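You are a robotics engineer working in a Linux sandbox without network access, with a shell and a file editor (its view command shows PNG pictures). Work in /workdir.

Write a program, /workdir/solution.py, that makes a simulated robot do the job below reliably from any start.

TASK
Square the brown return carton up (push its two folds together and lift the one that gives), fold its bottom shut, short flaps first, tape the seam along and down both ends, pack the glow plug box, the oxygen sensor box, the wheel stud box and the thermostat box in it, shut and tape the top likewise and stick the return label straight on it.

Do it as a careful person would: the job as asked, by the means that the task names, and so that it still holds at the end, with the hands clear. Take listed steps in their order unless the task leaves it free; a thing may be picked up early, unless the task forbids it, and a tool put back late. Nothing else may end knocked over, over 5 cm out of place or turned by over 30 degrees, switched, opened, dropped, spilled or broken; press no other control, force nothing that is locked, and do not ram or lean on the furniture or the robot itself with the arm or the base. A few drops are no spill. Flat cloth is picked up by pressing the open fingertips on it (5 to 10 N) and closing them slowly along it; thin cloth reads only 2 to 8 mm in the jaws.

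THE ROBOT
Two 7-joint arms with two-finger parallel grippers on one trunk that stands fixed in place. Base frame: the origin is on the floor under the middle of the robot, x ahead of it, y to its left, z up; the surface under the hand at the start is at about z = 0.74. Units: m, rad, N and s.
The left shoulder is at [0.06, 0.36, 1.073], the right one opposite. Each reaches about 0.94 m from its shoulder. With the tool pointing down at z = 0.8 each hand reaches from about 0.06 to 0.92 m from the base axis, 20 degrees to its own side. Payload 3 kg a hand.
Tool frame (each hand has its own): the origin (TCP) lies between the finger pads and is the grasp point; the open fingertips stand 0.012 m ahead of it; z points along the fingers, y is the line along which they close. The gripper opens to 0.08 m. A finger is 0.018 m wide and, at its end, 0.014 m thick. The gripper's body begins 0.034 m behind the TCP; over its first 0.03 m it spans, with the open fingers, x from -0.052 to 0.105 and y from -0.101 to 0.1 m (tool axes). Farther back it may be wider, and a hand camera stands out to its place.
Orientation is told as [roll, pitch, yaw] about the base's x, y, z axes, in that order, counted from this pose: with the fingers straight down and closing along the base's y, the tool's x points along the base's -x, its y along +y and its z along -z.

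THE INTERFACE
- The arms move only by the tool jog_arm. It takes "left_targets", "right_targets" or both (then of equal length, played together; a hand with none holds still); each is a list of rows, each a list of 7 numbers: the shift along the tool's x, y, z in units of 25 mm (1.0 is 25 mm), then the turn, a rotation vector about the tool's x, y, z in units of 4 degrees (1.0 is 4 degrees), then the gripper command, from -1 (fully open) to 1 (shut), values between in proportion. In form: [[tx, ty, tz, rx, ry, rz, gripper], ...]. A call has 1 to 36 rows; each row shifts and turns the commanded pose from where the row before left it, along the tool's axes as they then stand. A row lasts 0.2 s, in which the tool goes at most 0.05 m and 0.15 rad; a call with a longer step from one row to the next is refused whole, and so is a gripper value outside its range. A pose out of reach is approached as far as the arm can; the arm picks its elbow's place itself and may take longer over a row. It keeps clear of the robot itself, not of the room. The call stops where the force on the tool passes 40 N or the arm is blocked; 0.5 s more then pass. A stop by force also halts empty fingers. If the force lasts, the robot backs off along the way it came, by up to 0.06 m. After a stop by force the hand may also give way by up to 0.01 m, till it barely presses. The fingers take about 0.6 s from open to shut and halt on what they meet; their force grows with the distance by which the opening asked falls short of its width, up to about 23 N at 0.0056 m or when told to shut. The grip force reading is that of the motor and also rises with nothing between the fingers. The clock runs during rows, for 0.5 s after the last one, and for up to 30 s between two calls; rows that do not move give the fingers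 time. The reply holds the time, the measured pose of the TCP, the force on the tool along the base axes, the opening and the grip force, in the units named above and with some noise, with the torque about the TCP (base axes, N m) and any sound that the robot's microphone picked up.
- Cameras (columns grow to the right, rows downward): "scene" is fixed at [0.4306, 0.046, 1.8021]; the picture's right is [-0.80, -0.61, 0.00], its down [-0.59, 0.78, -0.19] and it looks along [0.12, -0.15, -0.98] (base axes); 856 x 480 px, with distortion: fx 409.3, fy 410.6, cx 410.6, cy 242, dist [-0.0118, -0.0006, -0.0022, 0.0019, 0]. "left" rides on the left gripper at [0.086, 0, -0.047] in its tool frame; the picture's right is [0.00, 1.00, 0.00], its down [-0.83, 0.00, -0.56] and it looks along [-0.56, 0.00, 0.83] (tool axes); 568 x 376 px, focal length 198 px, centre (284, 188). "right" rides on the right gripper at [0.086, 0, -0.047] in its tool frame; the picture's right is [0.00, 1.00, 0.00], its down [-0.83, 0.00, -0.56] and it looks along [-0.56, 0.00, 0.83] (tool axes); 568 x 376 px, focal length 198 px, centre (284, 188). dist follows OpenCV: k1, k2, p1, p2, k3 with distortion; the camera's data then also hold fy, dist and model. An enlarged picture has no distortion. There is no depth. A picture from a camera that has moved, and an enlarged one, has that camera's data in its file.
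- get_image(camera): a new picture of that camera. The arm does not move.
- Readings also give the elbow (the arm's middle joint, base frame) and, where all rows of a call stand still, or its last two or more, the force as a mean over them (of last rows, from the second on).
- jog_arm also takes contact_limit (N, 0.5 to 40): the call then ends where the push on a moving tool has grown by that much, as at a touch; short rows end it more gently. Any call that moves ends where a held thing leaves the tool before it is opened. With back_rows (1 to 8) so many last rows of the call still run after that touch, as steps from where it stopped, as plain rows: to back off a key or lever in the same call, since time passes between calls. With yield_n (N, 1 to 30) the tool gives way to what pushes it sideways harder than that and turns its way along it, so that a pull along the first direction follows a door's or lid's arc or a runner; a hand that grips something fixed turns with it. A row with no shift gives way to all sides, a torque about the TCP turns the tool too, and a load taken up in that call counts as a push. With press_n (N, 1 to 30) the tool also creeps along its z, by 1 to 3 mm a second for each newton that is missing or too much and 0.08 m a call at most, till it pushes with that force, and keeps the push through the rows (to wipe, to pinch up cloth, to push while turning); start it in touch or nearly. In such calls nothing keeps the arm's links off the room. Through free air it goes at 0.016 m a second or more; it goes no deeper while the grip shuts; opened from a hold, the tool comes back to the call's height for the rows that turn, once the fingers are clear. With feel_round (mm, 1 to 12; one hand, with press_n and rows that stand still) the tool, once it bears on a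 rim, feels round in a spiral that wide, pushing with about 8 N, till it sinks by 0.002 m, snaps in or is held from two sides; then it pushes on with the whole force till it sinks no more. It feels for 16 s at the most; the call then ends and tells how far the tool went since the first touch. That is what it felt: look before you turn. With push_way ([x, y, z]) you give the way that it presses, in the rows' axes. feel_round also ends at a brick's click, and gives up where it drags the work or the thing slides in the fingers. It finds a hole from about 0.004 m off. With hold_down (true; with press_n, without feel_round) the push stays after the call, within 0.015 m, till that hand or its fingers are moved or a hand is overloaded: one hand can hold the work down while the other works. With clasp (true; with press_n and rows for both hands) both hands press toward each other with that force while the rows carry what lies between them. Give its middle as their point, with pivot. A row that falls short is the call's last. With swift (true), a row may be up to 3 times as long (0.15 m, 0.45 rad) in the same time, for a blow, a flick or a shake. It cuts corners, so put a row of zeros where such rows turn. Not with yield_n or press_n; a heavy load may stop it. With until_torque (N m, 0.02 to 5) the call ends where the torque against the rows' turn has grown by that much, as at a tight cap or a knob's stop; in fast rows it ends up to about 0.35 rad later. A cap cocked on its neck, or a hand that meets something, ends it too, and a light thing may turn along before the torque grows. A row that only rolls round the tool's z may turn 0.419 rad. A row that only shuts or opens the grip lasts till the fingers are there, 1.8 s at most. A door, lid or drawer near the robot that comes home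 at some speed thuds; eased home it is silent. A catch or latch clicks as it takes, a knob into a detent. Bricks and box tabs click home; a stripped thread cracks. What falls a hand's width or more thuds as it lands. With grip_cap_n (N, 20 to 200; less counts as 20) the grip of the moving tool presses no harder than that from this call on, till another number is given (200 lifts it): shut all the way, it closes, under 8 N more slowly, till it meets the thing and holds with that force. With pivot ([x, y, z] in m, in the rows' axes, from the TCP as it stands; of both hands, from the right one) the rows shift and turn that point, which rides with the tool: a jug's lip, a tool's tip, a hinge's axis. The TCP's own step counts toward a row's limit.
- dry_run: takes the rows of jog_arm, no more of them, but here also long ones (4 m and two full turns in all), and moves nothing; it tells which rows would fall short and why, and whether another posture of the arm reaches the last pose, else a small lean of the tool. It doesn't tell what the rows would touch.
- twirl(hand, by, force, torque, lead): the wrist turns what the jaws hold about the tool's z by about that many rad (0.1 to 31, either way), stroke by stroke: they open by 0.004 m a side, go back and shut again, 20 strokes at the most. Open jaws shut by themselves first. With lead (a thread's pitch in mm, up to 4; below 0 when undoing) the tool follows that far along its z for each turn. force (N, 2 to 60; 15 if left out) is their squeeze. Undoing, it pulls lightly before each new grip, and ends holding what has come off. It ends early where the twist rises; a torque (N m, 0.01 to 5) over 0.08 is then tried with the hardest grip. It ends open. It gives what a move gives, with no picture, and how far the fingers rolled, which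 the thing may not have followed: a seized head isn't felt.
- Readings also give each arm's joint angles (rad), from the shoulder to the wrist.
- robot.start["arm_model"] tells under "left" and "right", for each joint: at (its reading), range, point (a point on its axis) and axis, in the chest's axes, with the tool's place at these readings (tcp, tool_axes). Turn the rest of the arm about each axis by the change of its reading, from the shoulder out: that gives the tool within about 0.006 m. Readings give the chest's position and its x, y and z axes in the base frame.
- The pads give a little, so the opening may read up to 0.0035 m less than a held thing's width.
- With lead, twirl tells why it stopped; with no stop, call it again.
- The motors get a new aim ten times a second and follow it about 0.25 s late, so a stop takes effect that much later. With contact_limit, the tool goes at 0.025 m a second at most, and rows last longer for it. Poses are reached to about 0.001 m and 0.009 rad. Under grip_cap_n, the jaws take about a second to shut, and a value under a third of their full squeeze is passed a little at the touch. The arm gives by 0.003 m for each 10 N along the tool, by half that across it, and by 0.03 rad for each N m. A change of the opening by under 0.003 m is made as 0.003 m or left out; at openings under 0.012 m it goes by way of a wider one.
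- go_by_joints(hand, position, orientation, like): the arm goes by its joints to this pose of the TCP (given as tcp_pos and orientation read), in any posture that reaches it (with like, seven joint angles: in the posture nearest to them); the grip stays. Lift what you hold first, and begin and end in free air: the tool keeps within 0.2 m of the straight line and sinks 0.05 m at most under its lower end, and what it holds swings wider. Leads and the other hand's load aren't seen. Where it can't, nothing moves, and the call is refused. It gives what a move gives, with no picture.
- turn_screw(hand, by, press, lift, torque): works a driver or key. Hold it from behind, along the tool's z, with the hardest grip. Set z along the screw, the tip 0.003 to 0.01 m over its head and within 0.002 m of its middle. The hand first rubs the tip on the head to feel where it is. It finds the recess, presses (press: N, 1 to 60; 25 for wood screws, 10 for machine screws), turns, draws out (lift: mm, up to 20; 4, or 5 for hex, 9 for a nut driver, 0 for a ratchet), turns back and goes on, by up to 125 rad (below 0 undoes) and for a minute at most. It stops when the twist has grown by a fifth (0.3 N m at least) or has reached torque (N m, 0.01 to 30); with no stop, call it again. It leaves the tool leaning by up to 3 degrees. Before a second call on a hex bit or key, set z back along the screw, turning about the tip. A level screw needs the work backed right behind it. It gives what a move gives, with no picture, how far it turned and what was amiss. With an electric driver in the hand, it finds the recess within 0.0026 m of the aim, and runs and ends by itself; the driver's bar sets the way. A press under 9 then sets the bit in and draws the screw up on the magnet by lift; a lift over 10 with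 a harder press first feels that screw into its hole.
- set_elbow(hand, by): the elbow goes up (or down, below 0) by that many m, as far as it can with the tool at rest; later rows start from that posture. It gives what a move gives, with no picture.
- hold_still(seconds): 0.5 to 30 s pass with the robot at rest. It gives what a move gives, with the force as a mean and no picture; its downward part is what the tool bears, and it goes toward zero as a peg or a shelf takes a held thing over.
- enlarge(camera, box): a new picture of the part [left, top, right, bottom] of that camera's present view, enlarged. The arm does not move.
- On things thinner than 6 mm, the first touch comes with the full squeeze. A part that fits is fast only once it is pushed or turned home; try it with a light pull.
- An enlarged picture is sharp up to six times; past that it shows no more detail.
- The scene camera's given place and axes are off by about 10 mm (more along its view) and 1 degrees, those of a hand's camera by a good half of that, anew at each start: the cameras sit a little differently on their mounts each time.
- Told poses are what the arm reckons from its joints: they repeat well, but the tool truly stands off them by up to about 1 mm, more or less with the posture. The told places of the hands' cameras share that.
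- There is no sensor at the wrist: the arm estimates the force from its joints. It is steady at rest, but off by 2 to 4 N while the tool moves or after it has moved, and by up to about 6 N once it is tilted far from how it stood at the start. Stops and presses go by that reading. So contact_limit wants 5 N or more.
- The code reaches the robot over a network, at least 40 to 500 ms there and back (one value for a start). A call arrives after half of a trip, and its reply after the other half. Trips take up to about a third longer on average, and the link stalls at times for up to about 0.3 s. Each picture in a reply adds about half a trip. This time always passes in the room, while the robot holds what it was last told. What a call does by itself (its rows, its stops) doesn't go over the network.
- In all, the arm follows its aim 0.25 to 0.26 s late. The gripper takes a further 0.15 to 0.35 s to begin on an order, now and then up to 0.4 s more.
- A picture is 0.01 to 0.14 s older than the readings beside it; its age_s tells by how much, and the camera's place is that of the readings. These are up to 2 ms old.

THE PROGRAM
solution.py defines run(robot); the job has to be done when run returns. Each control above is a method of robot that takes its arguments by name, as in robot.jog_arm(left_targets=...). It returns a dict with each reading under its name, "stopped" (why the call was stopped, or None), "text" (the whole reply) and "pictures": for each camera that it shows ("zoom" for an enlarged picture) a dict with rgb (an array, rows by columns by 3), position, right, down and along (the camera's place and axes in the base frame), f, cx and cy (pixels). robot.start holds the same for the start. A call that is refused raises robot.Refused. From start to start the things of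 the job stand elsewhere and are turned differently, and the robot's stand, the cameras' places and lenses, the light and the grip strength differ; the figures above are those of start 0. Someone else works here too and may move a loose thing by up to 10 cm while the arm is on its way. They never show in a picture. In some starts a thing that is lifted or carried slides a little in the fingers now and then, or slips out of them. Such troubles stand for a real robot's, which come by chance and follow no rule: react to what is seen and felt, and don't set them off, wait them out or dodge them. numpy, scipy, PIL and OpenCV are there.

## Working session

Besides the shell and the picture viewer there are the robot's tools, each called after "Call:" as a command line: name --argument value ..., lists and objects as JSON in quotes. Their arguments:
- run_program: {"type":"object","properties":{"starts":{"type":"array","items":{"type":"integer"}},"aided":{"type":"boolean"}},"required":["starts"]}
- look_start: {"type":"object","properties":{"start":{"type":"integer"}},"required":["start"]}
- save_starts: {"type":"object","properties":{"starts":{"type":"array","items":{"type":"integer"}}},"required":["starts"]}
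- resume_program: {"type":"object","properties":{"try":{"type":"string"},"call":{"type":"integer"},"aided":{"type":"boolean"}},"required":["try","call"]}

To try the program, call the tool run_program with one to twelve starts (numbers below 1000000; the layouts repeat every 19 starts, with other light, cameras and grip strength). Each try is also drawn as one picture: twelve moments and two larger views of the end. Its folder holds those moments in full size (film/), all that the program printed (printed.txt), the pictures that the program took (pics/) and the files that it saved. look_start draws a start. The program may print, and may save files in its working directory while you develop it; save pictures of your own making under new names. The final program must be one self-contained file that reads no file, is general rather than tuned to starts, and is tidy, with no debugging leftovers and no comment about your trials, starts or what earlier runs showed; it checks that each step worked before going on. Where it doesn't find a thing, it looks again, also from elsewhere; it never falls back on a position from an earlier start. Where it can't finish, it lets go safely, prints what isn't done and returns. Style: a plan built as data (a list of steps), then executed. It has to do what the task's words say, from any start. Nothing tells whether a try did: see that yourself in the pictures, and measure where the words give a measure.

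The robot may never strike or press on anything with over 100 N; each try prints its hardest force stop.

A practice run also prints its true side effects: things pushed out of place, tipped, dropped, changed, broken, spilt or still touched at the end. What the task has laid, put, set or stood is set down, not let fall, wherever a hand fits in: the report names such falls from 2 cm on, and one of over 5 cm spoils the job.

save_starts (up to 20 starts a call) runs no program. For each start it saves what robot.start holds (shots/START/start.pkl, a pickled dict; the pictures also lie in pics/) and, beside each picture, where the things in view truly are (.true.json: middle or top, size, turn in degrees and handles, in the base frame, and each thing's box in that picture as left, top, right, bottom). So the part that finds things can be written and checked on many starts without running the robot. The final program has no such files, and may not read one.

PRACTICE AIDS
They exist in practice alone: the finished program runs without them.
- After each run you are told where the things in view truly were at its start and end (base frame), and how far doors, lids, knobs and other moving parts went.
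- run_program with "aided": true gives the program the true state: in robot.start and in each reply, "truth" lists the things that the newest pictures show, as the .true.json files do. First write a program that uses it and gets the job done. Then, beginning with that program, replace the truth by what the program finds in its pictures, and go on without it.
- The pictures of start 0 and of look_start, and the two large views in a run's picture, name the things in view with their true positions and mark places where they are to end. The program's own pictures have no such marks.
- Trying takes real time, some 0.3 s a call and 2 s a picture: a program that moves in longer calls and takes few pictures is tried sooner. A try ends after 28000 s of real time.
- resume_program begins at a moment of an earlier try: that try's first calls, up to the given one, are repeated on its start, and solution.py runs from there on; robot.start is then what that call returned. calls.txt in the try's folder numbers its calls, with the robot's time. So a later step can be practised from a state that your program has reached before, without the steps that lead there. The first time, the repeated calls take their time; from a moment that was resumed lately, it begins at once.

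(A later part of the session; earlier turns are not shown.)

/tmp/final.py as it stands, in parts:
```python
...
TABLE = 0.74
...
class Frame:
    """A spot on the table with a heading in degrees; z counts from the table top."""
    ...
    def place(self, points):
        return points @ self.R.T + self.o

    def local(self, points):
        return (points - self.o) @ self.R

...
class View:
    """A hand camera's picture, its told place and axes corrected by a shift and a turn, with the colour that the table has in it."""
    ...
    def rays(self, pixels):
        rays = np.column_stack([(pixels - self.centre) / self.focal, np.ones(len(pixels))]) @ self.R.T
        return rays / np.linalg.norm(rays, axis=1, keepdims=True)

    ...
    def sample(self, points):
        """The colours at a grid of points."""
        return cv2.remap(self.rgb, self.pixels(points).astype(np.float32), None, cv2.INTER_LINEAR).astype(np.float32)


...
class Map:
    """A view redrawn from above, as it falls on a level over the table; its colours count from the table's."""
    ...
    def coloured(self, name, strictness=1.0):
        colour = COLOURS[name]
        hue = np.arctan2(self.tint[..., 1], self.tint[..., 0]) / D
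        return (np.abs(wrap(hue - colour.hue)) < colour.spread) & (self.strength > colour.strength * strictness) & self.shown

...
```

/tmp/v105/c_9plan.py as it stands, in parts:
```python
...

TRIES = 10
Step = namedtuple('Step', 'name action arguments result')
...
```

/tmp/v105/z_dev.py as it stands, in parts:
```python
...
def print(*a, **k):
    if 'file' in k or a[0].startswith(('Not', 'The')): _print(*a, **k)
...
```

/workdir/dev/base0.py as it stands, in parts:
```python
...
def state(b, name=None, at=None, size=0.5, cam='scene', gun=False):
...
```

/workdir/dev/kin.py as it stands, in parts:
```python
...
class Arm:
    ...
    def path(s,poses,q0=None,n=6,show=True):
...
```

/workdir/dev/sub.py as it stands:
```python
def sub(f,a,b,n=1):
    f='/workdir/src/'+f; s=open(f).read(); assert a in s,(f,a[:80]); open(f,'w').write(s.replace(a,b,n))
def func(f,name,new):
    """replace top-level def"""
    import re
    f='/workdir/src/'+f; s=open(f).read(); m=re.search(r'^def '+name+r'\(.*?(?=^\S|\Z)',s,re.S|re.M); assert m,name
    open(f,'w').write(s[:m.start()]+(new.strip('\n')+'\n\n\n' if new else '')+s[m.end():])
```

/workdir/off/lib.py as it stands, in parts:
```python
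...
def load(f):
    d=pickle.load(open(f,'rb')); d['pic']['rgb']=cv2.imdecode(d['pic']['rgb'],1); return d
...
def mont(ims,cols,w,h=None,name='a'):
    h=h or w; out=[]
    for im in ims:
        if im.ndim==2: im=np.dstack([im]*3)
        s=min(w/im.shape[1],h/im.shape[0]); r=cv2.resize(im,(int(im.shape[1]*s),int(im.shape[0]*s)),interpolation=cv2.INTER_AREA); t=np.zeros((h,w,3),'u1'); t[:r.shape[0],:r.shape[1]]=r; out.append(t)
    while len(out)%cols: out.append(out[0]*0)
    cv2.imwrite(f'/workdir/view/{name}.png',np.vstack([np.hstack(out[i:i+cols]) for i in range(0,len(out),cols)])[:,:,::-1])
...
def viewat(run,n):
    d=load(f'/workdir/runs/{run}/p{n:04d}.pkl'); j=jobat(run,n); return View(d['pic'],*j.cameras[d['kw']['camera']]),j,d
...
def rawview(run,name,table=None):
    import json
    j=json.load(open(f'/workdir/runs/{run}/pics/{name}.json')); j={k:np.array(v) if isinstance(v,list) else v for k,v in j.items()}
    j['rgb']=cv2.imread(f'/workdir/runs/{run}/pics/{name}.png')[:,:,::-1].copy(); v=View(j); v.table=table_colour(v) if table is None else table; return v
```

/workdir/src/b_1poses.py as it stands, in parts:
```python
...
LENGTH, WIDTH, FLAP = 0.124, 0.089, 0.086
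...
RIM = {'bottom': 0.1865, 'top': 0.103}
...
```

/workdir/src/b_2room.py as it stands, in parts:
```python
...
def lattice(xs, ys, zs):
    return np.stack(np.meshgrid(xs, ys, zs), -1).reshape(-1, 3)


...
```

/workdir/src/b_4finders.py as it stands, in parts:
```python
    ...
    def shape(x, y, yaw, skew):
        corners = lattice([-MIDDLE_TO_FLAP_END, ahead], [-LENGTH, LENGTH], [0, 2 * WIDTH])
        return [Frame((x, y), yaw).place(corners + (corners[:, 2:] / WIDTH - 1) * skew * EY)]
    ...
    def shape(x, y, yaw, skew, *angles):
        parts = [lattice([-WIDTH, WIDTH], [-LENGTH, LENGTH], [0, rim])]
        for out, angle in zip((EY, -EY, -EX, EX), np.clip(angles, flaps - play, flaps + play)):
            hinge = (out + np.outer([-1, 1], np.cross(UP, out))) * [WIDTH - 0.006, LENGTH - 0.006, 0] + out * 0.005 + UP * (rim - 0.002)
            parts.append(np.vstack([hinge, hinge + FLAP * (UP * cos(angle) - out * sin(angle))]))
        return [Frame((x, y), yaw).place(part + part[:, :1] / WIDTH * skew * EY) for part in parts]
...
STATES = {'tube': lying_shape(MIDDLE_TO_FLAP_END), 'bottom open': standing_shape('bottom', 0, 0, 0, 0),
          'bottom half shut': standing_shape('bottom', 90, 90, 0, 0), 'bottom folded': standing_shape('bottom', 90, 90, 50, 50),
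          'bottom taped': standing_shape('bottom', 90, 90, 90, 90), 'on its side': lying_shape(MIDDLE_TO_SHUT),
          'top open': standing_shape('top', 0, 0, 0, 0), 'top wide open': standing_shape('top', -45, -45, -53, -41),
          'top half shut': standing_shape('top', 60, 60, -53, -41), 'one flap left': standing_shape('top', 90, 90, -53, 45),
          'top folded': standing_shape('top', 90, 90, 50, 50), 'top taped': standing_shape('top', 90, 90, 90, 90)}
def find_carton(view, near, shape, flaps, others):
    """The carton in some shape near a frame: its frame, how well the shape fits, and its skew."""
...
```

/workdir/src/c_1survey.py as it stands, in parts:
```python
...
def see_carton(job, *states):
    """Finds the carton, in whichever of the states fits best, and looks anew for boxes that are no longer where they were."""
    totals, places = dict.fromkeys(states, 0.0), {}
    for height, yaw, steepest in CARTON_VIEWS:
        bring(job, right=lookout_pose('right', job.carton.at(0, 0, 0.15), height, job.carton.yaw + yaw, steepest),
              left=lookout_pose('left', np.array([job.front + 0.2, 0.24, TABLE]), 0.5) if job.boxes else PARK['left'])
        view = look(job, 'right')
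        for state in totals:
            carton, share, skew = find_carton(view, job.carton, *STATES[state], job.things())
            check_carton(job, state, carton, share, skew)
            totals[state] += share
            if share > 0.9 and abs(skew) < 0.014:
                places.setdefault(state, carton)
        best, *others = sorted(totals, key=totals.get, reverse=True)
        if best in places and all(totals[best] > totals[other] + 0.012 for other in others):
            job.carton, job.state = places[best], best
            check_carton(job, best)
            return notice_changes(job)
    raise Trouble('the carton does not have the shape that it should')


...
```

```bash
cd /workdir && grep -n "^def \|^[A-Z_, ]* = " src/c_4things.py && sed -n '/^def tape(/,/^def [a-z_]*(/p' src/c_4things.py
```

```text
4:def grip(job, hand, grasp, widths, force=GENTLE):
18:def set_down(job, hand, pose, height):
29:def slide(job, hand, pose, goal, force):
39:def hover_over_box(job, name, *styles):
60:def set_aside(job, name, sweep, height):
68:def make_room(job):
90:def pack(job, name):
125:def turn_elbow_out(job, hand):
134:def gun_in_place(job, play):
141:def take_gun(job):
158:def guide_gun(job, *way, step=0.008):
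164:def tape_wall(job, side, start, end, tilt):
180:def tape_seam(job, rim, start, end):
196:def hold_carton(job, pose):
202:def run_strip(job, rim, way_back):
235:def tape(job, end):
266:def obstacles(job):
271:def suits(job, pose):
278:def locate_fallen_gun(job):
285:def clear_height(job, start, goal, load, most):
294:def move_gun(job, grasp, goal, height):
300:def turn_gun_over(job, gun, grasp):
322:def lying_frame(gun):
327:def way_home(job, gun):
343:def way_into_the_open(job, gun):
364:def fetch_gun(job):
380:def clear_the_feeder(job):
392:def take_label(job):
411:def dab(job, spot, x, y):
417:def lay_label(job, spot):
430:def stick_label(job):
def tape(job, end):
    """Runs one strip up the right end wall, along the seam and down the left end wall, while the left hand holds the carton."""
    if job.state in job.taped:
        return
    true_up(job, end)
    take_gun(job)
    arms, carton, rim, way_back = job.arms, job.carton, RIM[end], []
    home, beside = gun_grasp(job.gun), gun_pose(carton, -0.275, 0.055, 5)
    aside = home.moved(carton.R @ [0, min(0, -0.44 - carton.local(home.p)[1]), 0.035]).opened(0.0)
    arms.travel(rim + 0.13, left=seam_pose(carton, rim + 0.08))
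    arms.shift_elbow('left')
    hold_carton(job, seam_pose(carton, rim))
    mishap(job, 0, arc('right', aside, beside, 0))
    arms.move(right=arc('right', aside, beside, 0), step=0.03, swing=0.14)
    try:
        if run_strip(job, rim, way_back):
            job.taped.add(end + ' taped')
    finally:
        for leg in way_back:
            arms.move(**leg, step=0.025, swing=0.09, must=False)
        if arms.holds('right'):
            arms.move(right=arc('right', beside, aside, 0), step=0.03, swing=0.12)
            set_down(job, 'right', home, 0)
            job.gun_away = gun_in_place(job, 2.5) is None
    if job.gun_away or end + ' taped' not in job.taped:
        raise Trouble('the tape gun is not in its place' if job.gun_away else 'the tape did not take all along')
    arms.straighten('right')


# ---------------------------------------------------------------- a tape gun that has slipped

def obstacles(job):
```

```bash
cd /workdir && sed -n 125,234p src/c_4things.py; sed -n 364,470p src/c_4things.py; grep -n "see_carton\|'tape'" src/[abc]_*.py
```

```text
def turn_elbow_out(job, hand):
    """Brings an arm into the posture from which a leaning hand reaches the tape's way or the label."""
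    arms = job.arms
    arms.straighten(hand)
    arms.travel(0.2, **{hand: arms.pose_at(hand, WAY_TO_ELBOW_OUT[0])})
    for angles in WAY_TO_ELBOW_OUT:
        arms.take_posture(hand, angles)


def gun_in_place(job, play):
    """The tape gun, if it lies about in its place."""
    view = look_at(job, 'right', job.gun.at(-0.02, 0), 0.27, job.gun.yaw, 0)
    guns = (find_gun(view, spot) for spot in hub_spots(view))
    return next((gun for gun in guns if gun and agree(gun, job.gun, play=play)), None)


def take_gun(job):
    arms = job.arms
    for _ in range(4):
        turn_elbow_out(job, 'right')
        seen = gun_in_place(job, 5)
        check(job, 'tape gun', seen, 'hover')
        if seen:
            arms.shift_elbow('right', min(-0.01, ELBOW_OUT_HEIGHT - arms.now['right_elbow'][2]))
            arms.move(right=[gun_grasp(seen).raised(0.09), gun_grasp(seen).raised(0.05)])
            job.gun_away = True
            grip(job, 'right', gun_grasp(seen), [0.023], FIRM)
            job.taken_from['right'] = gun_grasp(job.gun)
            return
        locate_gun(job)
    raise Trouble('the tape gun is not where it seems to be')


def guide_gun(job, *way, step=0.008):
    """Moves the roller through spots (y, z, tilt); tells whether tape was heard coming off."""
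    job.arms.move(right=[gun_pose(job.carton, *spot) for spot in way], step=step, swing=0.07)
    return 'rip' in job.arms.heard


def tape_wall(job, side, start, end, tilt):
    """Presses the roller on an end wall till the tape takes, and rolls it from one height to another."""
    def roll_to(z, depth, step):
        return guide_gun(job, (side * (LENGTH + ROLLER_RADIUS - depth), z, tilt), step=step)

    roll_to(start, -0.012, 0.012)
    free = job.arms.force('right')
    for depth in np.arange(-0.005, 0.018, 0.0025):
        took = roll_to(start, depth, 0.004)
        if took or side * (job.arms.force('right') - free) @ job.carton.R[:, 1] > 6:
            break
    log('  wall d=%.1f F=%.1f' % (depth * 1000, side * (job.arms.force('right') - free) @ job.carton.R[:, 1]), took)
    took |= roll_to(start, depth + 0.002, 0.004)
    return [took, any(roll_to(end, depth + more, 0.006) for more in (0.003, 0.0055, 0.008))]


def tape_seam(job, rim, start, end):
    """Rolls along the seam in short stretches, keeping up the pressure."""
    arms = job.arms
    z = rim + ROLLER_RADIUS + 0.012
    guide_gun(job, (start, z, 10))
    free = arms.force('right')[2]
    z -= bear_down(job, TAPE_FORCE, 0.03, 'right')['right']
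    took = []
    for y in np.linspace(start, end, 4)[1:]:
        z -= np.clip((TAPE_FORCE - arms.force('right')[2] + free) / 3500, -0.002, 0.002)
        took.append(guide_gun(job, (y, z, 10), step=0.006))
        log('  seam z=%.1f F=%.1f' % ((z - rim - ROLLER_RADIUS) * 1000, arms.force('right')[2] - free), took[-1], end='')
    log()
    return took


def hold_carton(job, pose):
    job.arms.move(left=pose.raised(0.008), step=0.008)
    bear_down(job, 11, 0.025, 'left')
    say(job, 'hold', ['left'])


def run_strip(job, rim, way_back):
    """Rolls the tape on; tells whether it took everywhere. Meanwhile way_back is kept filled with the moves that lead out again."""
    arms, carton, top, wall = job.arms, job.carton, rim + ROLLER_RADIUS, LENGTH + ROLLER_RADIUS

    def legs(*spots):
        return [{'right': gun_pose(carton, *spot)} for spot in spots]

    guide_gun(job, (-wall - 0.04, rim - 0.03, -50), step=0.02)
    mishap(job, 1)
    say(job, 'beside', ['right'])
    took = tape_wall(job, -1, rim - 0.042, rim - 0.006, -50)
    if not any(took):
        return False
    guide_gun(job, (-wall - 0.004, rim + 0.002, -50), (-wall, top + 0.012, -25))
    way_back[:0] = legs((-wall - 0.08, rim + 0.06, 0))
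    took += tape_seam(job, rim, -0.116, -0.035)
    ways = [pinning_way(carton, rim, *spot) for spot in PINNING]
    arms.move(left=[seam_pose(carton, rim + 0.04), ways[0][0]])
    mishap(job, 2)
    took += tape_seam(job, rim, -0.035, 0.116)
    guide_gun(job, (0.120, top + 0.01, 10), (wall, top + 0.007, 40), (wall + 0.01, rim + 0.004, 70))
    way_back[:0] = [{'left': PARK['left']}] + legs((wall + 0.12, rim + 0.02, 70), (wall + 0.05, rim + 0.07, 55), (0.08, rim + 0.07, 10))
    *over, pin = next((way for way in ways if arms.reaches(0.03, left=way + [way[-1].raised(-0.01)])), ways[-1])
    way_back[:0] = legs((wall + 0.015, rim + 0.006, 70)) + [{'left': pose} for pose in over[-2::-1]]
    arms.move(left=over)
    hold_carton(job, pin)
    took += tape_wall(job, 1, rim - 0.008, rim - 0.043, 70)
    guide_gun(job, (wall + 0.015, rim - 0.043, 70))
    log('  took', np.int32(took))
    mishap(job, 3)
    return all(took)


def fetch_gun(job):
    """Finds the tape gun after it has slipped, and lays it back in its place."""
    for _ in range(7):
        gun = locate_fallen_gun(job)
        if lying_frame(gun) and agree(lying_frame(gun), job.gun, play=2.5):
            job.gun_away = False
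            return
        action, *arguments = way_home(job, gun) or way_into_the_open(job, gun)
        log('  ', action.__name__ + '_gun')
        action(job, *arguments)
        job.arms.straighten('right')
    raise Trouble('the tape gun is not back in its place')


# ---------------------------------------------------------------- the label

def clear_the_feeder(job):
    """Pushes the carton to the right if it is in the way of the hand that takes the label; tells whether it was."""
    def clear(far):
        return clearance(picking_way(job.label), [Block(job.carton.shifted(0, -far), (2 * WIDTH, 2 * LENGTH, LID))]) > 0.008

    if clear(0):
        return False
    job.arms.straighten(*SIDE)
    push_carton(job, 'top', job.carton.shifted(0, -0.01 - next(filter(clear, np.arange(0.01, 0.07, 0.01)), 0.07)))
    return True


def take_label(job):
    arms = job.arms
    for _ in range(3):
        turn_elbow_out(job, 'left')
        locate_label(job)
        if not clear_the_feeder(job):
            break
    else:
        raise Trouble('the carton is in the way of the label')
    above, *way = picking_way(job.label)
    arms.travel(0.25, left=above)
    for pose, step in zip(way, (0.02, 0.008, 0.005)):
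        arms.move(left=pose, step=step)
    arms.move(left=way[-1].opened(0.0), grip_cap_n=FIRM)
    say(job, 'label', ['left'])
    arms.move(left=[label_pose(job.label, x, z, 0.0) for x, z in ((-0.048, 0.1), (-0.06, 0.13))], step=0.005)
    arms.move(left=label_pose(job.label, -0.06, 0.22, 0.0), step=0.012)


def dab(job, spot, x, y):
    """Presses a spot of the label down with the right hand's fingertips."""
    job.arms.move(right=[job.arms.aim['right'].at_height(LID + 0.04), dab_pose(spot, x, y, LID + 0.025), dab_pose(spot, x, y, LID + 0.005)], step=0.015)
    bear_down(job, 8, 0.016, 'right')


def lay_label(job, spot):
    """Lays the label's free end on the spot, pins it there and lets go of the other end."""
    arms = job.arms
    arms.travel(0.25, left=label_pose(spot, -0.004, LID + 0.11, 0.0), step=0.025)
    arms.move(left=label_pose(spot, -0.004, LID + 0.075, 0.0), step=0.01)
    arms.move(left=[label_pose(spot, x, LID + z, 0.0, tilt) for x, z, tilt in ((-0.022, 0.05, 43), (-0.031, 0.03, 46))], step=0.004)
    job.label_laid = True
    arms.travel(0.25, right=dab_pose(spot, 0.1, 0, LID + 0.06))
    dab(job, spot, 0.042, 0)
    arms.move(left=label_pose(spot, -0.027, LID + 0.035, 0.014, 46))
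    arms.move(left=label_pose(spot, -0.085, LID + 0.033, 0.014, 46), step=0.004)


def stick_label(job):
    """Lays the label along the near flap, presses all of it down and checks that it lies straight."""
    if not job.label_laid:
        take_label(job)
        lay_label(job, job.carton.shifted(*LABEL_SPOT))
    spot = job.carton.shifted(*LABEL_SPOT)
    park(job, 'left')
    bring(job, LID + 0.05, right=dab_pose(spot, 0.01, 0, LID + 0.04))
    for x, y in ((0.01, 0), (-0.02, 0), (-0.045, 0.02), (-0.045, -0.02), (0.045, -0.02), (0.045, 0.02)):
        dab(job, spot, x, y)
    middle = spot.at(0, 0, LID)
    seen = find_label(close_up(job, 'right', look_at(job, 'right', middle, 0.42), middle, 0.13), middle, LID)
    job.label_laid = seen is not None
    see_carton(job, job.state)
    log('label', seen and (np.round(job.carton.local(seen.o) * 1000), round(wrap(seen.yaw - job.carton.yaw + 90, 180), 1)))
    if seen is None or abs(wrap(seen.yaw - job.carton.yaw + 90, 180)) > 7:
        raise Trouble('the label does not lie straight on the carton')


src/b_3sight.py:94:           'thermostat box': Colour(-78, 10, 0.7), 'red': Colour(-7, 14, 0.65), 'tape': Colour(-57, 15, 0.78), 'board': Colour(-55, 17, 0.33)}
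src/b_4finders.py:133:        tape = chart.smoothed(chart.smoothed(chart.coloured('tape'), cv2.MORPH_OPEN, 0.008), cv2.MORPH_DILATE, 0.14)
src/b_4finders.py:159:        seen = [np.uint8(RED * chart.coloured('red') + TAPE * chart.coloured('tape')) for chart in charts]
src/c_1survey.py:136:def see_carton(job, *states):
src/c_3carton.py:145:    see_carton(job, job.state)
src/c_3carton.py:181:    see_carton(job, job.state)
src/c_4things.py:443:    see_carton(job, job.state)
src/c_9plan.py:60:        see_carton(job, before, step.result)
src/c_9plan.py:65:        see_carton(job, *({before, step.result} - {'flat'}))
```

```bash
cd /workdir && ls runs | tr '\n' ' '; du -sh runs; cat src/t0.py | head -120; cat src/B src/F
```

```text
002_start0 003_start0 004_start0 005_start12 006_start12 007_start12 008_start12 009_start12 010_start12 011_start12 012_start12 013_start12 014_start0 015_start0 016_start12 017_start12 018_start12 019_start12 020_start12 021_start12 022_start12 023_start12 024_start12 025_start12 026_start12 027_start12 028_start0 029_start12 030_start9 031_start9 032_start9 033_start8 034_start12 035_start12 036_start12 037_start12 038_start12 039_start12 040_start12 041_start12 042_start12 043_start12 044_start12 045_start12 046_start12 047_start12 048_start12 049_start12 050_start12 051_start12 052_start12 053_start12 054_start12 055_start12 056_start12 057_start12 058_start12 059_start12 060_start12 061_start12 062_start12 063_start12 064_start12 065_start12 066_start12 067_start31 068_start22 069_start38 069_start39 069_start40 069_start41 069_start42 069_start43 069_start44 069_start45 069_start46 069_start47 070_start46 071_start38 071_start39 071_start40 071_start47 072_start38 073_start38 073_start40 074_start38 074_start40 075_start38 076_start38 076_start40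 077_start38 078_start39 078_start41 078_start44 079_start46 080_start46 081_start46 082_start46 083_start41 083_start44 083_start46 084_start58 084_start59 084_start61 084_start62 084_start64 084_start65 084_start66 084_start67 087_start102 087_start103 087_start105 087_start106 087_start108 087_start109 087_start113 087_start115 088_start61 088_start68 088_start69 088_start70 088_start71 088_start72 089_start8 090_start8 091_start8 092_start73 092_start74 092_start75 092_start76 092_start77 092_start81 092_start82 092_start84 092_start86 092_start90 092_start91 092_start92 093_start75 093_start76 093_start77 093_start79 093_start82 093_start83 093_start84 093_start91 094_start76 094_start79 094_start82 094_start84 094_start91 095_start140 095_start141 095_start142 095_start144 095_start145 095_start146 095_start151 095_start154 095_start155 095_start156 095_start157 095_start158 096_start140 096_start141 096_start156 097_start17 097_start9 098_start141 098_start145 098_start146 098_start154 098_start158 099_start159 099_start160 099_start161 099_start162 099_start163 099_start171 099_start172 099_start173 099_start174 099_start175 099_start176 099_start177 100_start1 100_start10 100_start13 100_start5 100_start8 101_start164 101_start165 101_start166 101_start167 101_start168 101_start169 101_start170 101_start179 101_start182 101_start196 102_start197 102_start198 102_start199 102_start200 102_start201 102_start202 102_start203 102_start204 102_start208 102_start210 102_start211 102_start215 103_start1 103_start10 103_start11 103_start13 103_start18 103_start5 103_start8 103_start9 104_start1 104_start10 104_start8 105_start218 105_start220 105_start223 105_start224 105_start225 105_start226 105_start228 105_start230 105_start231 105_start232 105_start233 105_start234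 106_start1 106_start10 106_start13 106_start17 106_start18 106_start8 107_start13 107_start17 107_start18 108_start248 108_start252 108_start253 108_start254 108_start255 108_start257 108_start258 108_start259 108_start260 108_start261 108_start263 108_start265 109_start1 109_start14 110_start266 110_start267 110_start268 110_start269 110_start270 110_start271 110_start272 110_start273 110_start274 110_start275 110_start276 110_start277 111_start267 111_start272 112_start270 112_start272 112_start275 112_start278 112_start279 112_start280 112_start281 112_start282 112_start283 112_start284 112_start288 112_start289 113_start297 113_start298 113_start299 113_start300 113_start301 113_start302 113_start303 113_start304 113_start305 113_start306 113_start307 113_start308 13G	runs
def script(job): steps(job)
#!/bin/bash
# build: B [dev script ...]
cd /workdir/src; cat a_core.py b_*.py c_*.py z_dev.py "$@" > ../solution.py; python3 -c "import ast;ast.parse(open('/workdir/solution.py').read())"
#!/usr/bin/env python3
"""Final build: sources without the dev lines -> argv[1] (default solution.py)."""
import glob,re,sys,ast,os
os.chdir('/workdir/src')
text=''.join(open(f).read() for f in ['a_core.py']+sorted(glob.glob('b_*.py'))+sorted(glob.glob('c_*.py')))
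DEV='say|snap|mark|log|check|check_carton|keep|tired|mishap'
text='\n'.join(l.rstrip() for l in text.split('\n') if not re.match(r'\s*(%s)\('%DEV,l))
text=re.sub(r'\n{4,}','\n\n\n',text).rstrip()+'\n'
text=re.sub(r'\n+(# -{20,} [^\n]*)\n+',r'\n\n\n\1\n\n',text)
tree=ast.parse(text)
import builtins
defs={n.name for n in ast.walk(tree) if isinstance(n,(ast.FunctionDef,ast.ClassDef))}
stores={n.id for n in ast.walk(tree) if isinstance(n,ast.Name) and isinstance(n.ctx,ast.Store)}|{n.arg for n in ast.walk(tree) if isinstance(n,ast.arg)}|{(a.asname or a.name) for n in ast.walk(tree) if isinstance(n,(ast.Import,ast.ImportFrom)) for a in n.names}|{n.name for n in ast.walk(tree) if isinstance(n,ast.ExceptHandler)}
loads={n.id for n in ast.walk(tree) if isinstance(n,ast.Name) and isinstance(n.ctx,ast.Load)}; attrs={n.attr for n in ast.walk(tree) if isinstance(n,ast.Attribute)}
print('undefined',loads-defs-stores-set(dir(builtins)),'unused',(defs|stores)-loads-attrs-{'_','run','__init__',None})
for f in ast.walk(tree):
    if isinstance(f,ast.FunctionDef):
        s={n.id for n in ast.walk(f) if isinstance(n,ast.Name) and isinstance(n.ctx,ast.Store)}|{n.arg for n in ast.walk(f) if isinstance(n,ast.arg)}; l={n.id for n in ast.walk(f) if isinstance(n,ast.Name) and isinstance(n.ctx,ast.Load)}
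        if s-l-{'_','self'}: print('  unused in',f.name,s-l-{'_','self'})
open(sys.argv[1] if len(sys.argv)>1 else '/workdir/solution.py','w').write(text); print(text.count('\n'),'lines, longest',max(map(len,text.split('\n'))))
```

```bash
cd /workdir && sed -n '/^def check_carton/,/^def /p' src/z_dev.py; grep -n "folded\|taped" runs/112_start270/printed.txt | cut -c1-200 | head -40; ls runs/112_start270 | head -30 | tr '\n' ' '; for r in 102 105 108 112; do ls runs/${r}_*/p0*.pkl | wc -l; done
```

```text
def check_carton(job, state, carton=None, share=0, skew=0, angles=0):
    T = job.robot.truth; M = job.robot.__dict__.setdefault('fits', [])
    if carton is None:
        log([s for st, s, _ in M if st == state][0], 'fits', [('*' if st == state else '') + '%.3f' % sh for st, _, sh in M]); M.clear(); return
    s = f'#{job.robot.n}   {state}: {np.round(job.station.local(carton.o)[:2]*1000)} {carton.yaw-job.station.yaw:.0f} skew {skew*1000:.0f}'
    t = T.get('carton inside')
    if t:
        s += f" err {np.round((carton.o[:2]-(t.get('centre') or t['top'])[:2])*1000)} {wrap(carton.yaw-t['yaw'], 90):.1f} | "
        s += ' '.join(''.join(w[0] for w in n.split()[1:])+'=%.0f' % t['now'] for n, t in sorted(T.items()) if 'now' in t and abs(t['now']) > 2.5 and not n.endswith(('back wall', 'right wall')) and not ('top' in state and 'bottom' in n))
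    M.append((state, s, share))
def tired(job, step, trouble):
calls.txt film film.png job1.pkl job122.pkl job148.pkl job163.pkl job178.pkl job21.pkl job290.pkl job310.pkl job333.pkl job355.pkl job384.pkl job413.pkl job441.pkl job46.pkl job468.pkl job484.pkl job506.pkl job524.pkl job631.pkl log.txt p0004.pkl p0005.pkl p0008.pkl p0009.pkl p0012.pkl p0013.pkl p0016.pkl 1827
1368
1169
1286
```

```bash
cd /workdir && grep -h "folded:\|taped:" runs/112_start270/log.txt | cut -c1-200; cat > off/m4.py <<'E'
exec(open('/workdir/off/lib.py').read())
import re,os
out=[]
for d in sorted(glob.glob('/workdir/runs/1[01]*_start*/log.txt')):
    run=d.split('/')[-2]
    if int(run[:3]) not in (102,105,108,112): continue
    seen=set()
    for l in open(d):
        m=re.search(r'#(\d+)\s+((bottom|top) (folded|taped)):',l)
        if not m or m[2] in seen: continue
        n=int(m[1])
        k=next((k for k in (n,n-1,n+1) if os.path.exists(f'/workdir/runs/{run}/p{k:04d}.pkl')),None)
        try: v,j,dd=viewat(run,k)
        except Exception as e: continue
        if dd['kw']['camera']!='right': continue
        seen.add(m[2])
        near=Frame(v.eye+v.R[:,2]*(TABLE+0.15-v.eye[2])/v.R[2,2],j.station.yaw) if 0 else j.station
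        c,sh,sk=find_carton(v,near,*STATES[m[2]],[])
        out.append((run,k,m[2],v.rgb,v.table,v.eye,v.R,v.focal,v.centre,c.o,c.yaw,sh))
pickle.dump(out,open('/tmp/seam.pkl','wb')); print(len(out))
E
time python3 off/m4.py
```

```text
#175   bottom folded: [ 1. -4.] 2 skew -3 err [ 2. -1.] 0.5 | bbf=49 fbf=47 lbf=89 lw=88 rbf=89 fits ['0.870', '*0.979']
#284   bottom taped: [-0. -5.] 3 skew -2 err [ 2. -1.] -0.2 | bbf=90 fbf=90 lbf=90 lw=88 rbf=90 fits ['*0.977', '0.975', '*0.980', '0.955']
#522   top folded: [4. 3.] 1 skew 4 err [ 2. -1.] 0.8 | btf=50 ftf=53 ltf=89 lw=88 rtf=89 fits ['0.950', '*0.968']
#626   top taped: [4. 1.] 1 skew 3 err [ 2. -2.] 0.8 | btf=90 ftf=90 ltf=90 lw=88 rtf=90 fits ['0.958', '*0.955', '0.947', '*0.973']
#662   top taped: [  6. -37.] -1 skew 3 err [  9. -40.] -0.9 | btf=90 ftf=90 ltf=90 lw=88 rtf=90 fits ['*0.960']
#740   top taped: [  6. -36.] -1 skew 4 err [  8. -39.] -0.9 | btf=90 ftf=90 ltf=90 lw=88 rtf=90 fits ['*0.956']
#745   top taped: [  7. -36.] -1 skew 4 err [  9. -39.] -1.0 | btf=90 ftf=90 ltf=90 lw=88 rtf=90 fits ['*0.957']
177
real	0m35.328s
user	0m33.170s
sys	0m1.949s
```

```bash
cd /workdir && cat > off/m5.py <<'E'
exec(open('/workdir/off/lib.py').read())
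O=pickle.load(open('/tmp/seam.pkl','rb')); res={}; ims={}
for run,k,st,rgb,table,eye,R,f,c,o,yaw,sh in O:
    v=View.__new__(View); v.rgb,v.table,v.eye,v.R,v.focal,v.centre=rgb,table,eye,R,f,c; v.size=np.array(rgb.shape[1::-1])
    fr=Frame(o,yaw); rim=RIM[st.split()[0]]
    chart=Map(v,fr.o,rim,0.16,0.0015)
    x,y,_=np.moveaxis(np.abs(fr.local(chart.points)),-1,0)
    seam=(x<0.012)&(y<LENGTH-0.02); side=(x>0.04)&(x<0.07)&(y<LENGTH-0.02); wide=(x<0.05)&(y<LENGTH-0.02)
    L=np.median(chart.light[side]); S=np.median(chart.strength[side])
    res.setdefault(st,[]).append((chart.coloured('tape')[seam].mean(),np.median(chart.strength[seam]),S,np.percentile(chart.strength[seam],10)-S,np.percentile(chart.light[wide],5)/np.percentile(chart.light[wide],90),np.percentile(chart.light[wide],5)))
    ims.setdefault(st,[]).append(np.uint8(v.sample(chart.points)))
for st,r in res.items():
    r=np.array(r); print(st,len(r)); print('  min',r.min(0)); print('  med',np.median(r,0)); print('  max',r.max(0))
mont(sum([v[::4][:10] for v in ims.values()],[]),10,150)
E
time python3 off/m5.py
```

```text
bottom folded 46
  min [ 0.02  0.47  0.45 -0.38  0.01  0.01]
  med [ 0.09  0.53  0.48 -0.26  0.02  0.02]
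  max [ 0.18  0.58  0.5  -0.11  0.02  0.04]
bottom taped 46
  min [1.   0.98 0.49 0.42 0.64 0.54]
  med [1.   1.02 0.51 0.47 0.77 0.73]
  max [1.   1.07 0.53 0.51 0.83 0.93]
top folded 45
  min [ 0.04  0.58  0.48 -0.2   0.02  0.03]
  med [ 0.15  0.66  0.51 -0.1   0.04  0.06]
  max [ 0.29  0.7   0.53 -0.06  0.07  0.09]
top taped 40
  min [ 0.39  0.54  0.49 -0.02  0.69  0.6 ]
  med [1.   1.03 0.51 0.49 0.75 0.74]
  max [1.   1.06 0.53 0.53 0.8  0.87]
real	0m2.294s
user	0m2.317s
sys	0m0.164s
```

View /workdir/view/a.png

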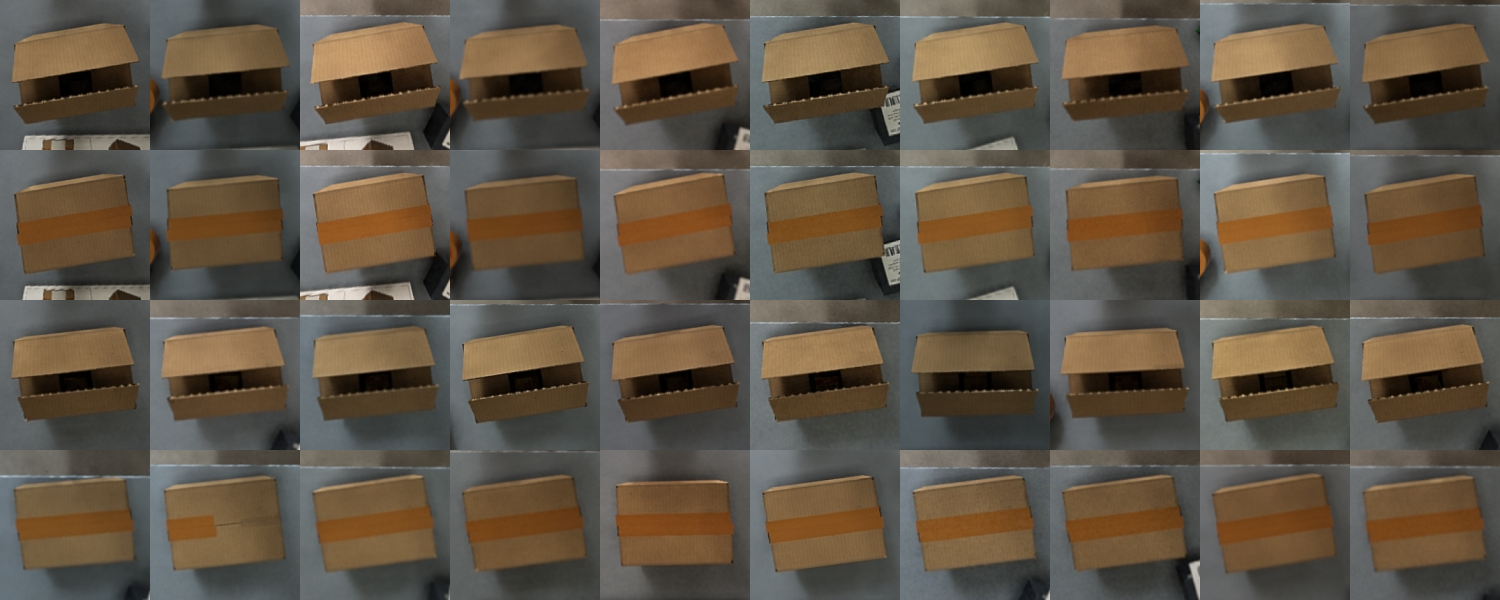

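```bash
cd /workdir && mkdir -p src/old/v113 && cp src/[abcz]_*.py src/old/v113/ && python3 - <<'E'
exec(open('/workdir/dev/sub.py').read())
open('/workdir/src/b_4finders.py','a').write('''
def seam_gapes(view, carton, rim):
    """Whether the dark inside shows between the long flaps."""
    light = view.sample(carton.place(lattice(np.linspace(-0.05, 0.05, 50), np.linspace(-0.1, 0.1, 100), [rim]))[None]).mean(axis=2)
    return np.percentile(light, 5) < 0.35 * np.percentile(light, 90)

''')
E
cat dev/sub.py; tail -22 src/b_4finders.py; cat > off/m6.py <<'E'
exec(open('/workdir/off/lib.py').read())
import re,os
res={}
def ratio(view,carton,rim):
    light = view.sample(carton.place(lattice(np.linspace(-0.05, 0.05, 50), np.linspace(-0.1, 0.1, 100), [rim]))[None]).mean(axis=2)
    return np.percentile(light, 5)/np.percentile(light, 90)
for run,k,st,rgb,table,eye,R,f,c,o,yaw,sh in pickle.load(open('/tmp/seam.pkl','rb')):
    v=View.__new__(View); v.rgb,v.table,v.eye,v.R,v.focal,v.centre=rgb,table,eye,R,f,c; v.size=np.array(rgb.shape[1::-1])
    res.setdefault(st,[]).append(ratio(v,Frame(o,yaw),RIM[st.split()[0]]))
for s,r in res.items(): print(s,min(r),max(r))
R='113_start302'; t=rawview(R,'023_right').table
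for n in (666,777,780,783,787):
    v=rawview(R,f'{n}_right',t); print(n,ratio(v,find_carton(v,Frame((0.58,-0.197),10),*STATES['bottom taped'],[])[0],RIM['bottom']))
E
python3 off/m6.py
```

```text
def sub(f,a,b,n=1):
    f='/workdir/src/'+f; s=open(f).read(); assert a in s,(f,a[:80]); open(f,'w').write(s.replace(a,b,n))
def func(f,name,new):
    """replace top-level def"""
    import re
    f='/workdir/src/'+f; s=open(f).read(); m=re.search(r'^def '+name+r'\(.*?(?=^\S|\Z)',s,re.S|re.M); assert m,name
    open(f,'w').write(s[:m.start()]+(new.strip('\n')+'\n\n\n' if new else '')+s[m.end():])
def find_carton(view, near, shape, flaps, others):
    """The carton in some shape near a frame: its frame, how well the shape fits, and its skew."""
    chart = Map(view, near.o, 0.15, 0.36, 0.0015)
    board = chart.smoothed(chart.smoothed(chart.coloured('board'), cv2.MORPH_CLOSE, 0.006), cv2.MORPH_OPEN, 0.003)
    chart.shown &= ~chart.smoothed(chart.draw([block.corners() for block in others]), cv2.MORPH_DILATE, 0.008)
    for hull in chart.patches(board & chart.shown, 0.015, convex=True)[:1]:
        board |= chart.smoothed(hull, cv2.MORPH_DILATE, 0.004) & chart.smoothed(board | (chart.light < 0.5), cv2.MORPH_CLOSE, 0.006) & (chart.light < 0.6)
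        chart.shown &= ~(hull & chart.smoothed(chart.smoothed(paper(chart), cv2.MORPH_CLOSE, 0.02), cv2.MORPH_DILATE, 0.004))
    for patch in chart.patches(chart.smoothed(board & chart.shown, cv2.MORPH_DILATE, 0.009), 0.025)[:1]:
        drawn = chart.draw(shape(*near.o[:2], near.yaw, 0, *flaps)) > 0
        x, y, _ = near.o + chart.points[patch].mean(axis=0) - chart.points[drawn].mean(axis=0)
        values, share = chart.fit(patch, shape, (x, y, near.yaw, 0, *flaps), (0.006, 0.006, 4, 0.004) + (8,) * len(flaps))
        return Frame(values, values[2]), share, values[3]
    return near, 0.0, 0.0



def seam_gapes(view, carton, rim):
    """Whether the dark inside shows between the long flaps."""
    light = view.sample(carton.place(lattice(np.linspace(-0.05, 0.05, 50), np.linspace(-0.1, 0.1, 100), [rim]))[None]).mean(axis=2)
    return np.percentile(light, 5) < 0.35 * np.percentile(light, 90)

bottom folded 0.0057471264 0.022656467
bottom taped 0.63568777 0.82624114
top folded 0.018018018 0.06423983
top taped 0.68817204 0.79545456
666 0.018348623
777 0.802521
780 0.76518214
783 0.7478261
787 0.7695312
```

```bash
cd /workdir && cat runs/113_start308/printed.txt; grep -n "stop" runs/113_start308/calls.txt | cut -c1-220 | head; sed -n '/^def splay/,/^def fold/p' src/c_3carton.py; sed -n 1,5p runs/113_start308/calls.txt | cut -c1-200
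```

```text
tape the bottom: a move was cut short: stopped in row 5 (right hand): the held thing left the tool; the commanded pose is now the measured one
open the top wide: a move was cut short: stopped in row 9 (left hand): the force on the tool changed by as much as was asked; the commanded pose now lies on the row's line, as far along as the tool got
The carton is packed, taped and labelled.
def splay_flaps(job):
    """Bends the top flaps outward, to give the hand room for packing."""
    arms = job.arms
    for kind, far in SPLAY.items():
        def at(hand, angle):
            return splay_pose(job.carton, hand, kind, max(angle, -far[hand]))

        arms.travel(0.25, **{hand: at(hand, 15).raised(0.06) for hand in SIDE})
        arms.move(**both(at, (15,)), step=0.02)
        arms.move(**both(at, (0, -15, -30, -45, -60, -78, -100)), step=0.01, contact_limit=22)
        say(job, 'splay')
        arms.wait(2)
        arms.move(**both(at, (-55, -35, -20)), step=0.012)
        leave_flaps(job)


1 1.1 s hold_still
2 1.4 s dry_run
3 4.4 s jog_arm
4 4.7 s get_image
5 5.1 s get_image
```

```bash
cd /workdir && ls runs/113_start308/pics/*.png | sed 's/.*\///' | tr '\n' ' ' | cut -c500-1900; echo; sed -n '/^def splay_pose/,/^def /p' src/b_1poses.py; grep -n "^SPLAY" -A2 src/*.py; sed -n '/^def leave_flaps/,/^def /p' src/c_3carton.py; ls runs/113_start308/film
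```

```text
ight.png 192_left.png 208_right.png 209_left.png 227_right.png 266_right.png 267_zoom.png 270_right.png 271_zoom.png 274_right.png 275_zoom.png 278_right.png 279_zoom.png 297_right.png 298_zoom.png 301_right.png 302_zoom.png 305_right.png 306_zoom.png 309_right.png 310_zoom.png 313_right.png 314_left.png 331_right.png 418_right.png 426_right.png 429_right.png 430_left.png 448_right.png 449_left.png 472_right.png 473_left.png 502_right.png 503_left.png 516_right.png 517_left.png 543_right.png 544_left.png 553_left.png 568_left.png 571_right.png 572_left.png 582_left.png 596_left.png 599_right.png 600_left.png 610_left.png 623_left.png 626_right.png 627_left.png 637_left.png 650_left.png 653_right.png 670_right.png 688_right.png 691_right.png 710_right.png 727_right.png 811_right.png 818_right.png 821_right.png 840_left.png 841_zoom.png 855_right.png 867_left.png 868_zoom.png 935_right.png 936_zoom.png 939_right.png 944_right.png 

def splay_pose(carton, hand, kind, angle):
    """The finger that bends a flap outward also slides down it, which keeps the light carton on the table."""
    radius, lean, gap = np.interp(angle, [-50, 0], [0.051, 0.07]), np.interp(angle, [-50, 0], [0, 12]), np.interp(angle, [-60, -20], [0.036, OPEN])
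    return flap_pose(carton, hand, kind, RIM['top'], angle, radius, lean, gap, face=-1, along=-0.009 * SIDE[hand], pitch=LONG_PITCH * (kind == 'long'))


def towing_pose(carton, gap):
src/b_1poses.py:21:SPLAY = {'short': dict(left=85, right=85), 'long': dict(left=100, right=78)}
src/b_1poses.py-22-GUN_PARTS = ((0.036, 0.009, (0.108, 0.066, 0.058)), (0.036, 0.009, (0.066, 0.108, 0.058)),
src/b_1poses.py-23-             (-0.088, -0.017, (0.13, 0.03, 0.045)), (0.115, -0.04, (0.08, 0.05, 0.056)))
def leave_flaps(job, *hands):
    job.arms.move(**{hand: within_reach(hand, job.arms.aim[hand].moved(job.carton.R @ [0, 0.06 * SIDE[hand], 0.09])) for hand in hands or SIDE})


def tow_carton(job, goal):
00_0s.png
01_50s.png
02_86s.png
03_148s.png
04_243s.png
05_396s.png
06_550s.png
07_770s.png
08_952s.png
09_1173s.png
10_1372s.png
11_1619s.png
```

```bash
cd /workdir && sed -n 470,545p runs/113_start308/calls.txt | awk '{printf "%s:%s:%s ", $1,$2,substr($4,1,3)}'; python3 - <<'E'
exec(open('/workdir/off/lib.py').read())
R='113_start308'; t=rawview(R,sorted(glob.glob(f'/workdir/runs/{R}/pics/02*_right.png'))[0].split('/')[-1][:-4]).table
fit=Map.fit; last=[]
def f(self,*a,**k):
    r=fit(self,*a,**k); last[:]=[r]; return r
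Map.fit=f
ims=[]
for n in (472,502,516,543):
    v=rawview(R,f'{n}_right',t); ims.append(v.rgb[20:260,130:440]); print(n,end=' ')
    spot=v.eye+v.rays(np.array([[284,145.]]))[0]*0.45
    for s in ('top open','top wide open'):
        find_carton(v,Frame(spot,8),*STATES[s],[]); val,sh=last[0]; print(s,np.int32(val[:2]*1000),round(val[2]),np.int32(val[4:]),'%.3f'%sh,end=' | ')
    print()
mont(ims,4,400,310)
E
```

```text
470:837.4:jog 471:838.5:set 472:840.0:go_ 473:841.0:set 474:842.6:go_ 475:842.9:dry 476:846.5:jog 477:847.9:jog 478:852.3:jog 479:855.0:hol 480:857.0:jog 481:858.8:jog 482:859.0:dry 483:862.6:jog 484:864.0:jog 485:868.9:jog 486:871.7:hol 487:873.9:jog 488:876.2:jog 489:876.5:dry 490:880.6:jog 491:880.9:get 492:881.6:get 493:882.6:dry 494:886.3:jog 495:886.6:dry 496:890.2:jog 497:890.4:dry 498:893.2:jog 499:893.5:dry 500:897.6:jog 501:897.9:get 502:901.1:jog 503:903.8:jog 504:905.8:jog 505:907.4:jog 506:907.7:dry 507:914.1:jog 508:916.7:jog 509:920.2:jog 510:921.7:jog 511:923.1:jog 512:926.3:jog 513:926.5:dry 514:928.5:jog 515:928.8:get 516:929.2:dry 517:936.4:jog 518:936.6:get 519:937.2:get 520:938.0:dry 521:941.6:jog 522:941.9:dry 523:944.8:jog 524:945.1:dry 525:947.9:jog 526:948.2:dry 527:952.4:jog 528:952.6:get 529:955.7:jog 530:958.5:jog 531:960.3:jog 532:961.9:jog 533:962.2:dry 534:967.0:jog 535:969.5:jog 536:973.1:jog 537:975.0:jog 538:976.2:jog 539:979.2:jog 540:979.5:dry 541:981.5:jog 542:981.7:get 543:982.1:dry 544:988.6:jog 545:988.9:get 472 top open [ 574 -197] 8 [ 0 -1  1 -4] 0.972 | top wide open [ 580 -197] 8 [ 40   9 -10   0] 0.928 | 
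502 top open [ 561 -186] 8 [-17 -23  10 -15] 0.706 | top wide open [ 550 -210] 3 [-44 -46 -19 -34] 0.957 | 
516 top open [ 584 -178] 12 [-18 -23   8 -17] 0.720 | top wide open [ 578 -196] 5 [-51 -46 -19 -33] 0.966 | 
543 top open [ 586 -181] 14 [-17 -32   9 -34] 0.631 | top wide open [ 578 -199] 6 [-49 -50 -59 -41] 0.958 | 
```

View /workdir/view/a.png

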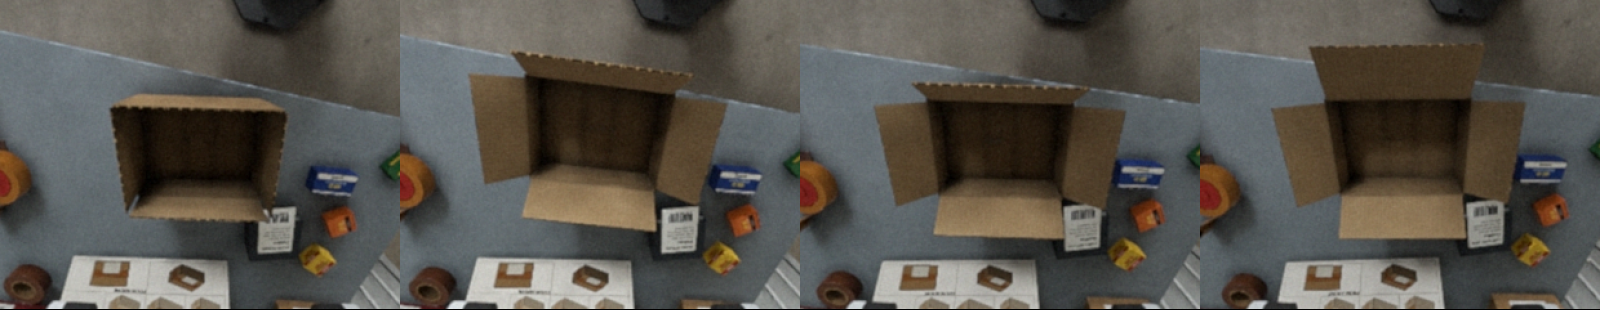

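```bash
cd /workdir && python3 - <<'E'
exec(open('/workdir/dev/sub.py').read())
func('b_4finders.py','seam_gapes','''
def seam_belies(view, carton, state):
    """Whether the seam speaks against the state: the dark inside shows between folded flaps, but not between taped ones."""
    end, _, how = state.partition(' ')
    if how not in ('folded', 'taped'):
        return False
    light = view.sample(carton.place(lattice(np.linspace(-0.05, 0.05, 50), np.linspace(-0.1, 0.1, 100), [RIM[end]]))[None]).mean(axis=2)
    return (np.percentile(light, 5) < 0.35 * np.percentile(light, 90)) != (how == 'folded')
''')
sub('c_1survey.py',"totals[state] += share\n","totals[state] += share - 0.04 * seam_belies(view, carton, state)\n")
sub('c_9plan.py',"TRIES = 10","TRIES = 16")
E
cat > off/m7.py <<'E'
exec(open('/workdir/off/lib.py').read())
res={}
for run,k,st,rgb,table,eye,R,f,c,o,yaw,sh in pickle.load(open('/tmp/seam.pkl','rb')):
    v=View.__new__(View); v.rgb,v.table,v.eye,v.R,v.focal,v.centre=rgb,table,eye,R,f,c; v.size=np.array(rgb.shape[1::-1])
    sc={}
    for s in (st.split()[0]+' folded',st.split()[0]+' taped'):
        c,sh,sk=find_carton(v,Frame(o,yaw),*STATES[s],[]); sc[s]=sh-0.04*seam_belies(v,c,s)
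    res.setdefault(st,[]).append(sc.pop(st)-list(sc.values())[0])
for s,r in res.items(): print(s,len(r),np.round(np.sort(r)[:4]*1000),round(1000*np.median(r)))
R='113_start302'; t=rawview(R,'023_right').table
for n in (666,777,780,783,787):
    v=rawview(R,f'{n}_right',t); print(n,[(s,round(sh-0.04*seam_belies(v,c,s),3)) for s in ('bottom folded','bottom taped') for c,sh,_ in [find_carton(v,Frame((0.58,-0.197),10),*STATES[s],[])]], [bool(seam_belies(v,Frame((0.58,-0.197),10),s)) for s in ('tube','on its side','one flap left')])
E
python3 off/m7.py; src/F
```

```text
bottom folded 46 [52. 52. 59. 60.] 65
bottom taped 46 [37. 39. 41. 42.] 43
top folded 45 [51. 52. 52. 52.] 55
top taped 40 [34. 35. 35. 36.] 37
666 [('bottom folded', np.float64(0.965)), ('bottom taped', np.float64(0.902))] [False, False, False]
777 [('bottom folded', np.float64(0.931)), ('bottom taped', np.float64(0.969))] [False, False, False]
780 [('bottom folded', np.float64(0.868)), ('bottom taped', np.float64(0.901))] [False, False, False]
783 [('bottom folded', np.float64(0.92)), ('bottom taped', np.float64(0.965))] [False, False, False]
787 [('bottom folded', np.float64(0.825)), ('bottom taped', np.float64(0.85))] [False, False, False]
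undefined set() unused set()
2127 lines, longest 166
```

```bash
cd /workdir && python3 - <<'E'
import re,glob,numpy as np,collections
R=collections.defaultdict(list)
for d in sorted(glob.glob('runs/1[01]*_start*/log.txt')):
    if int(d[5:8]) not in (102,105,108,112): continue
    for l in open(d):
        m=re.search(r'#(\d+)\s+([a-z ]+):.*skew (-?\d+).*fits (\[.*\])',l)
        if not m: continue
        f=eval(m[4]); own=[float(x[1:]) for x in f if x[0]=='*']; oth=[float(x) for x in f if x[0]!='*']
        R[m[2]].append((len(own),own[0],own[0]-oth[0] if oth else np.nan,abs(int(m[3]))))
for s,r in R.items():
    r=np.array(r); print(f'{s:18s} n={len(r):3d} views',np.bincount(np.int32(r[:,0]))[1:],'share',np.sort(r[:,1])[:3],'margin',np.round(np.sort(r[:,2])[:3],3),'skew',np.sort(r[:,3])[-3:])
E
```

```text
tube               n= 50 views [50] share [0.969 0.969 0.969] margin [0.093 0.095 0.095] skew [3. 3. 3.]
bottom open        n= 46 views [46] share [0.97  0.972 0.973] margin [0.028 0.035 0.037] skew [8. 8. 9.]
bottom half shut   n= 46 views [46] share [0.942 0.967 0.971] margin [0.02  0.028 0.036] skew [3. 3. 3.]
bottom folded      n= 65 views [65] share [0.967 0.97  0.97 ] margin [0.02  0.02  0.021] skew [5. 5. 5.]
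bottom taped       n= 50 views [ 0 33 16  1] share [0.966 0.968 0.968] margin [-0.001  0.     0.001] skew [4. 4. 4.]
on its side        n= 46 views [46] share [0.966 0.966 0.967] margin [0.039 0.041 0.043] skew [2. 3. 3.]
top open           n= 46 views [30 12  4] share [0.972 0.975 0.975] margin [0.006 0.007 0.008] skew [4. 4. 4.]
top wide open      n=284 views [284] share [0.959 0.96  0.961] margin [0.257 0.27  0.271] skew [3. 4. 4.]
top half shut      n= 45 views [45] share [0.973 0.974 0.976] margin [0.103 0.113 0.116] skew [3. 3. 4.]
one flap left      n= 45 views [34 11] share [0.974 0.975 0.978] margin [0.008 0.009 0.009] skew [4. 4. 4.]
top folded         n= 60 views [59  1] share [0.959 0.962 0.965] margin [0.009 0.013 0.013] skew [5. 5. 5.]
top taped          n=102 views [57 44  1] share [0.946 0.947 0.947] margin [-0.005 -0.004 -0.004] skew [4. 5. 5.]
```

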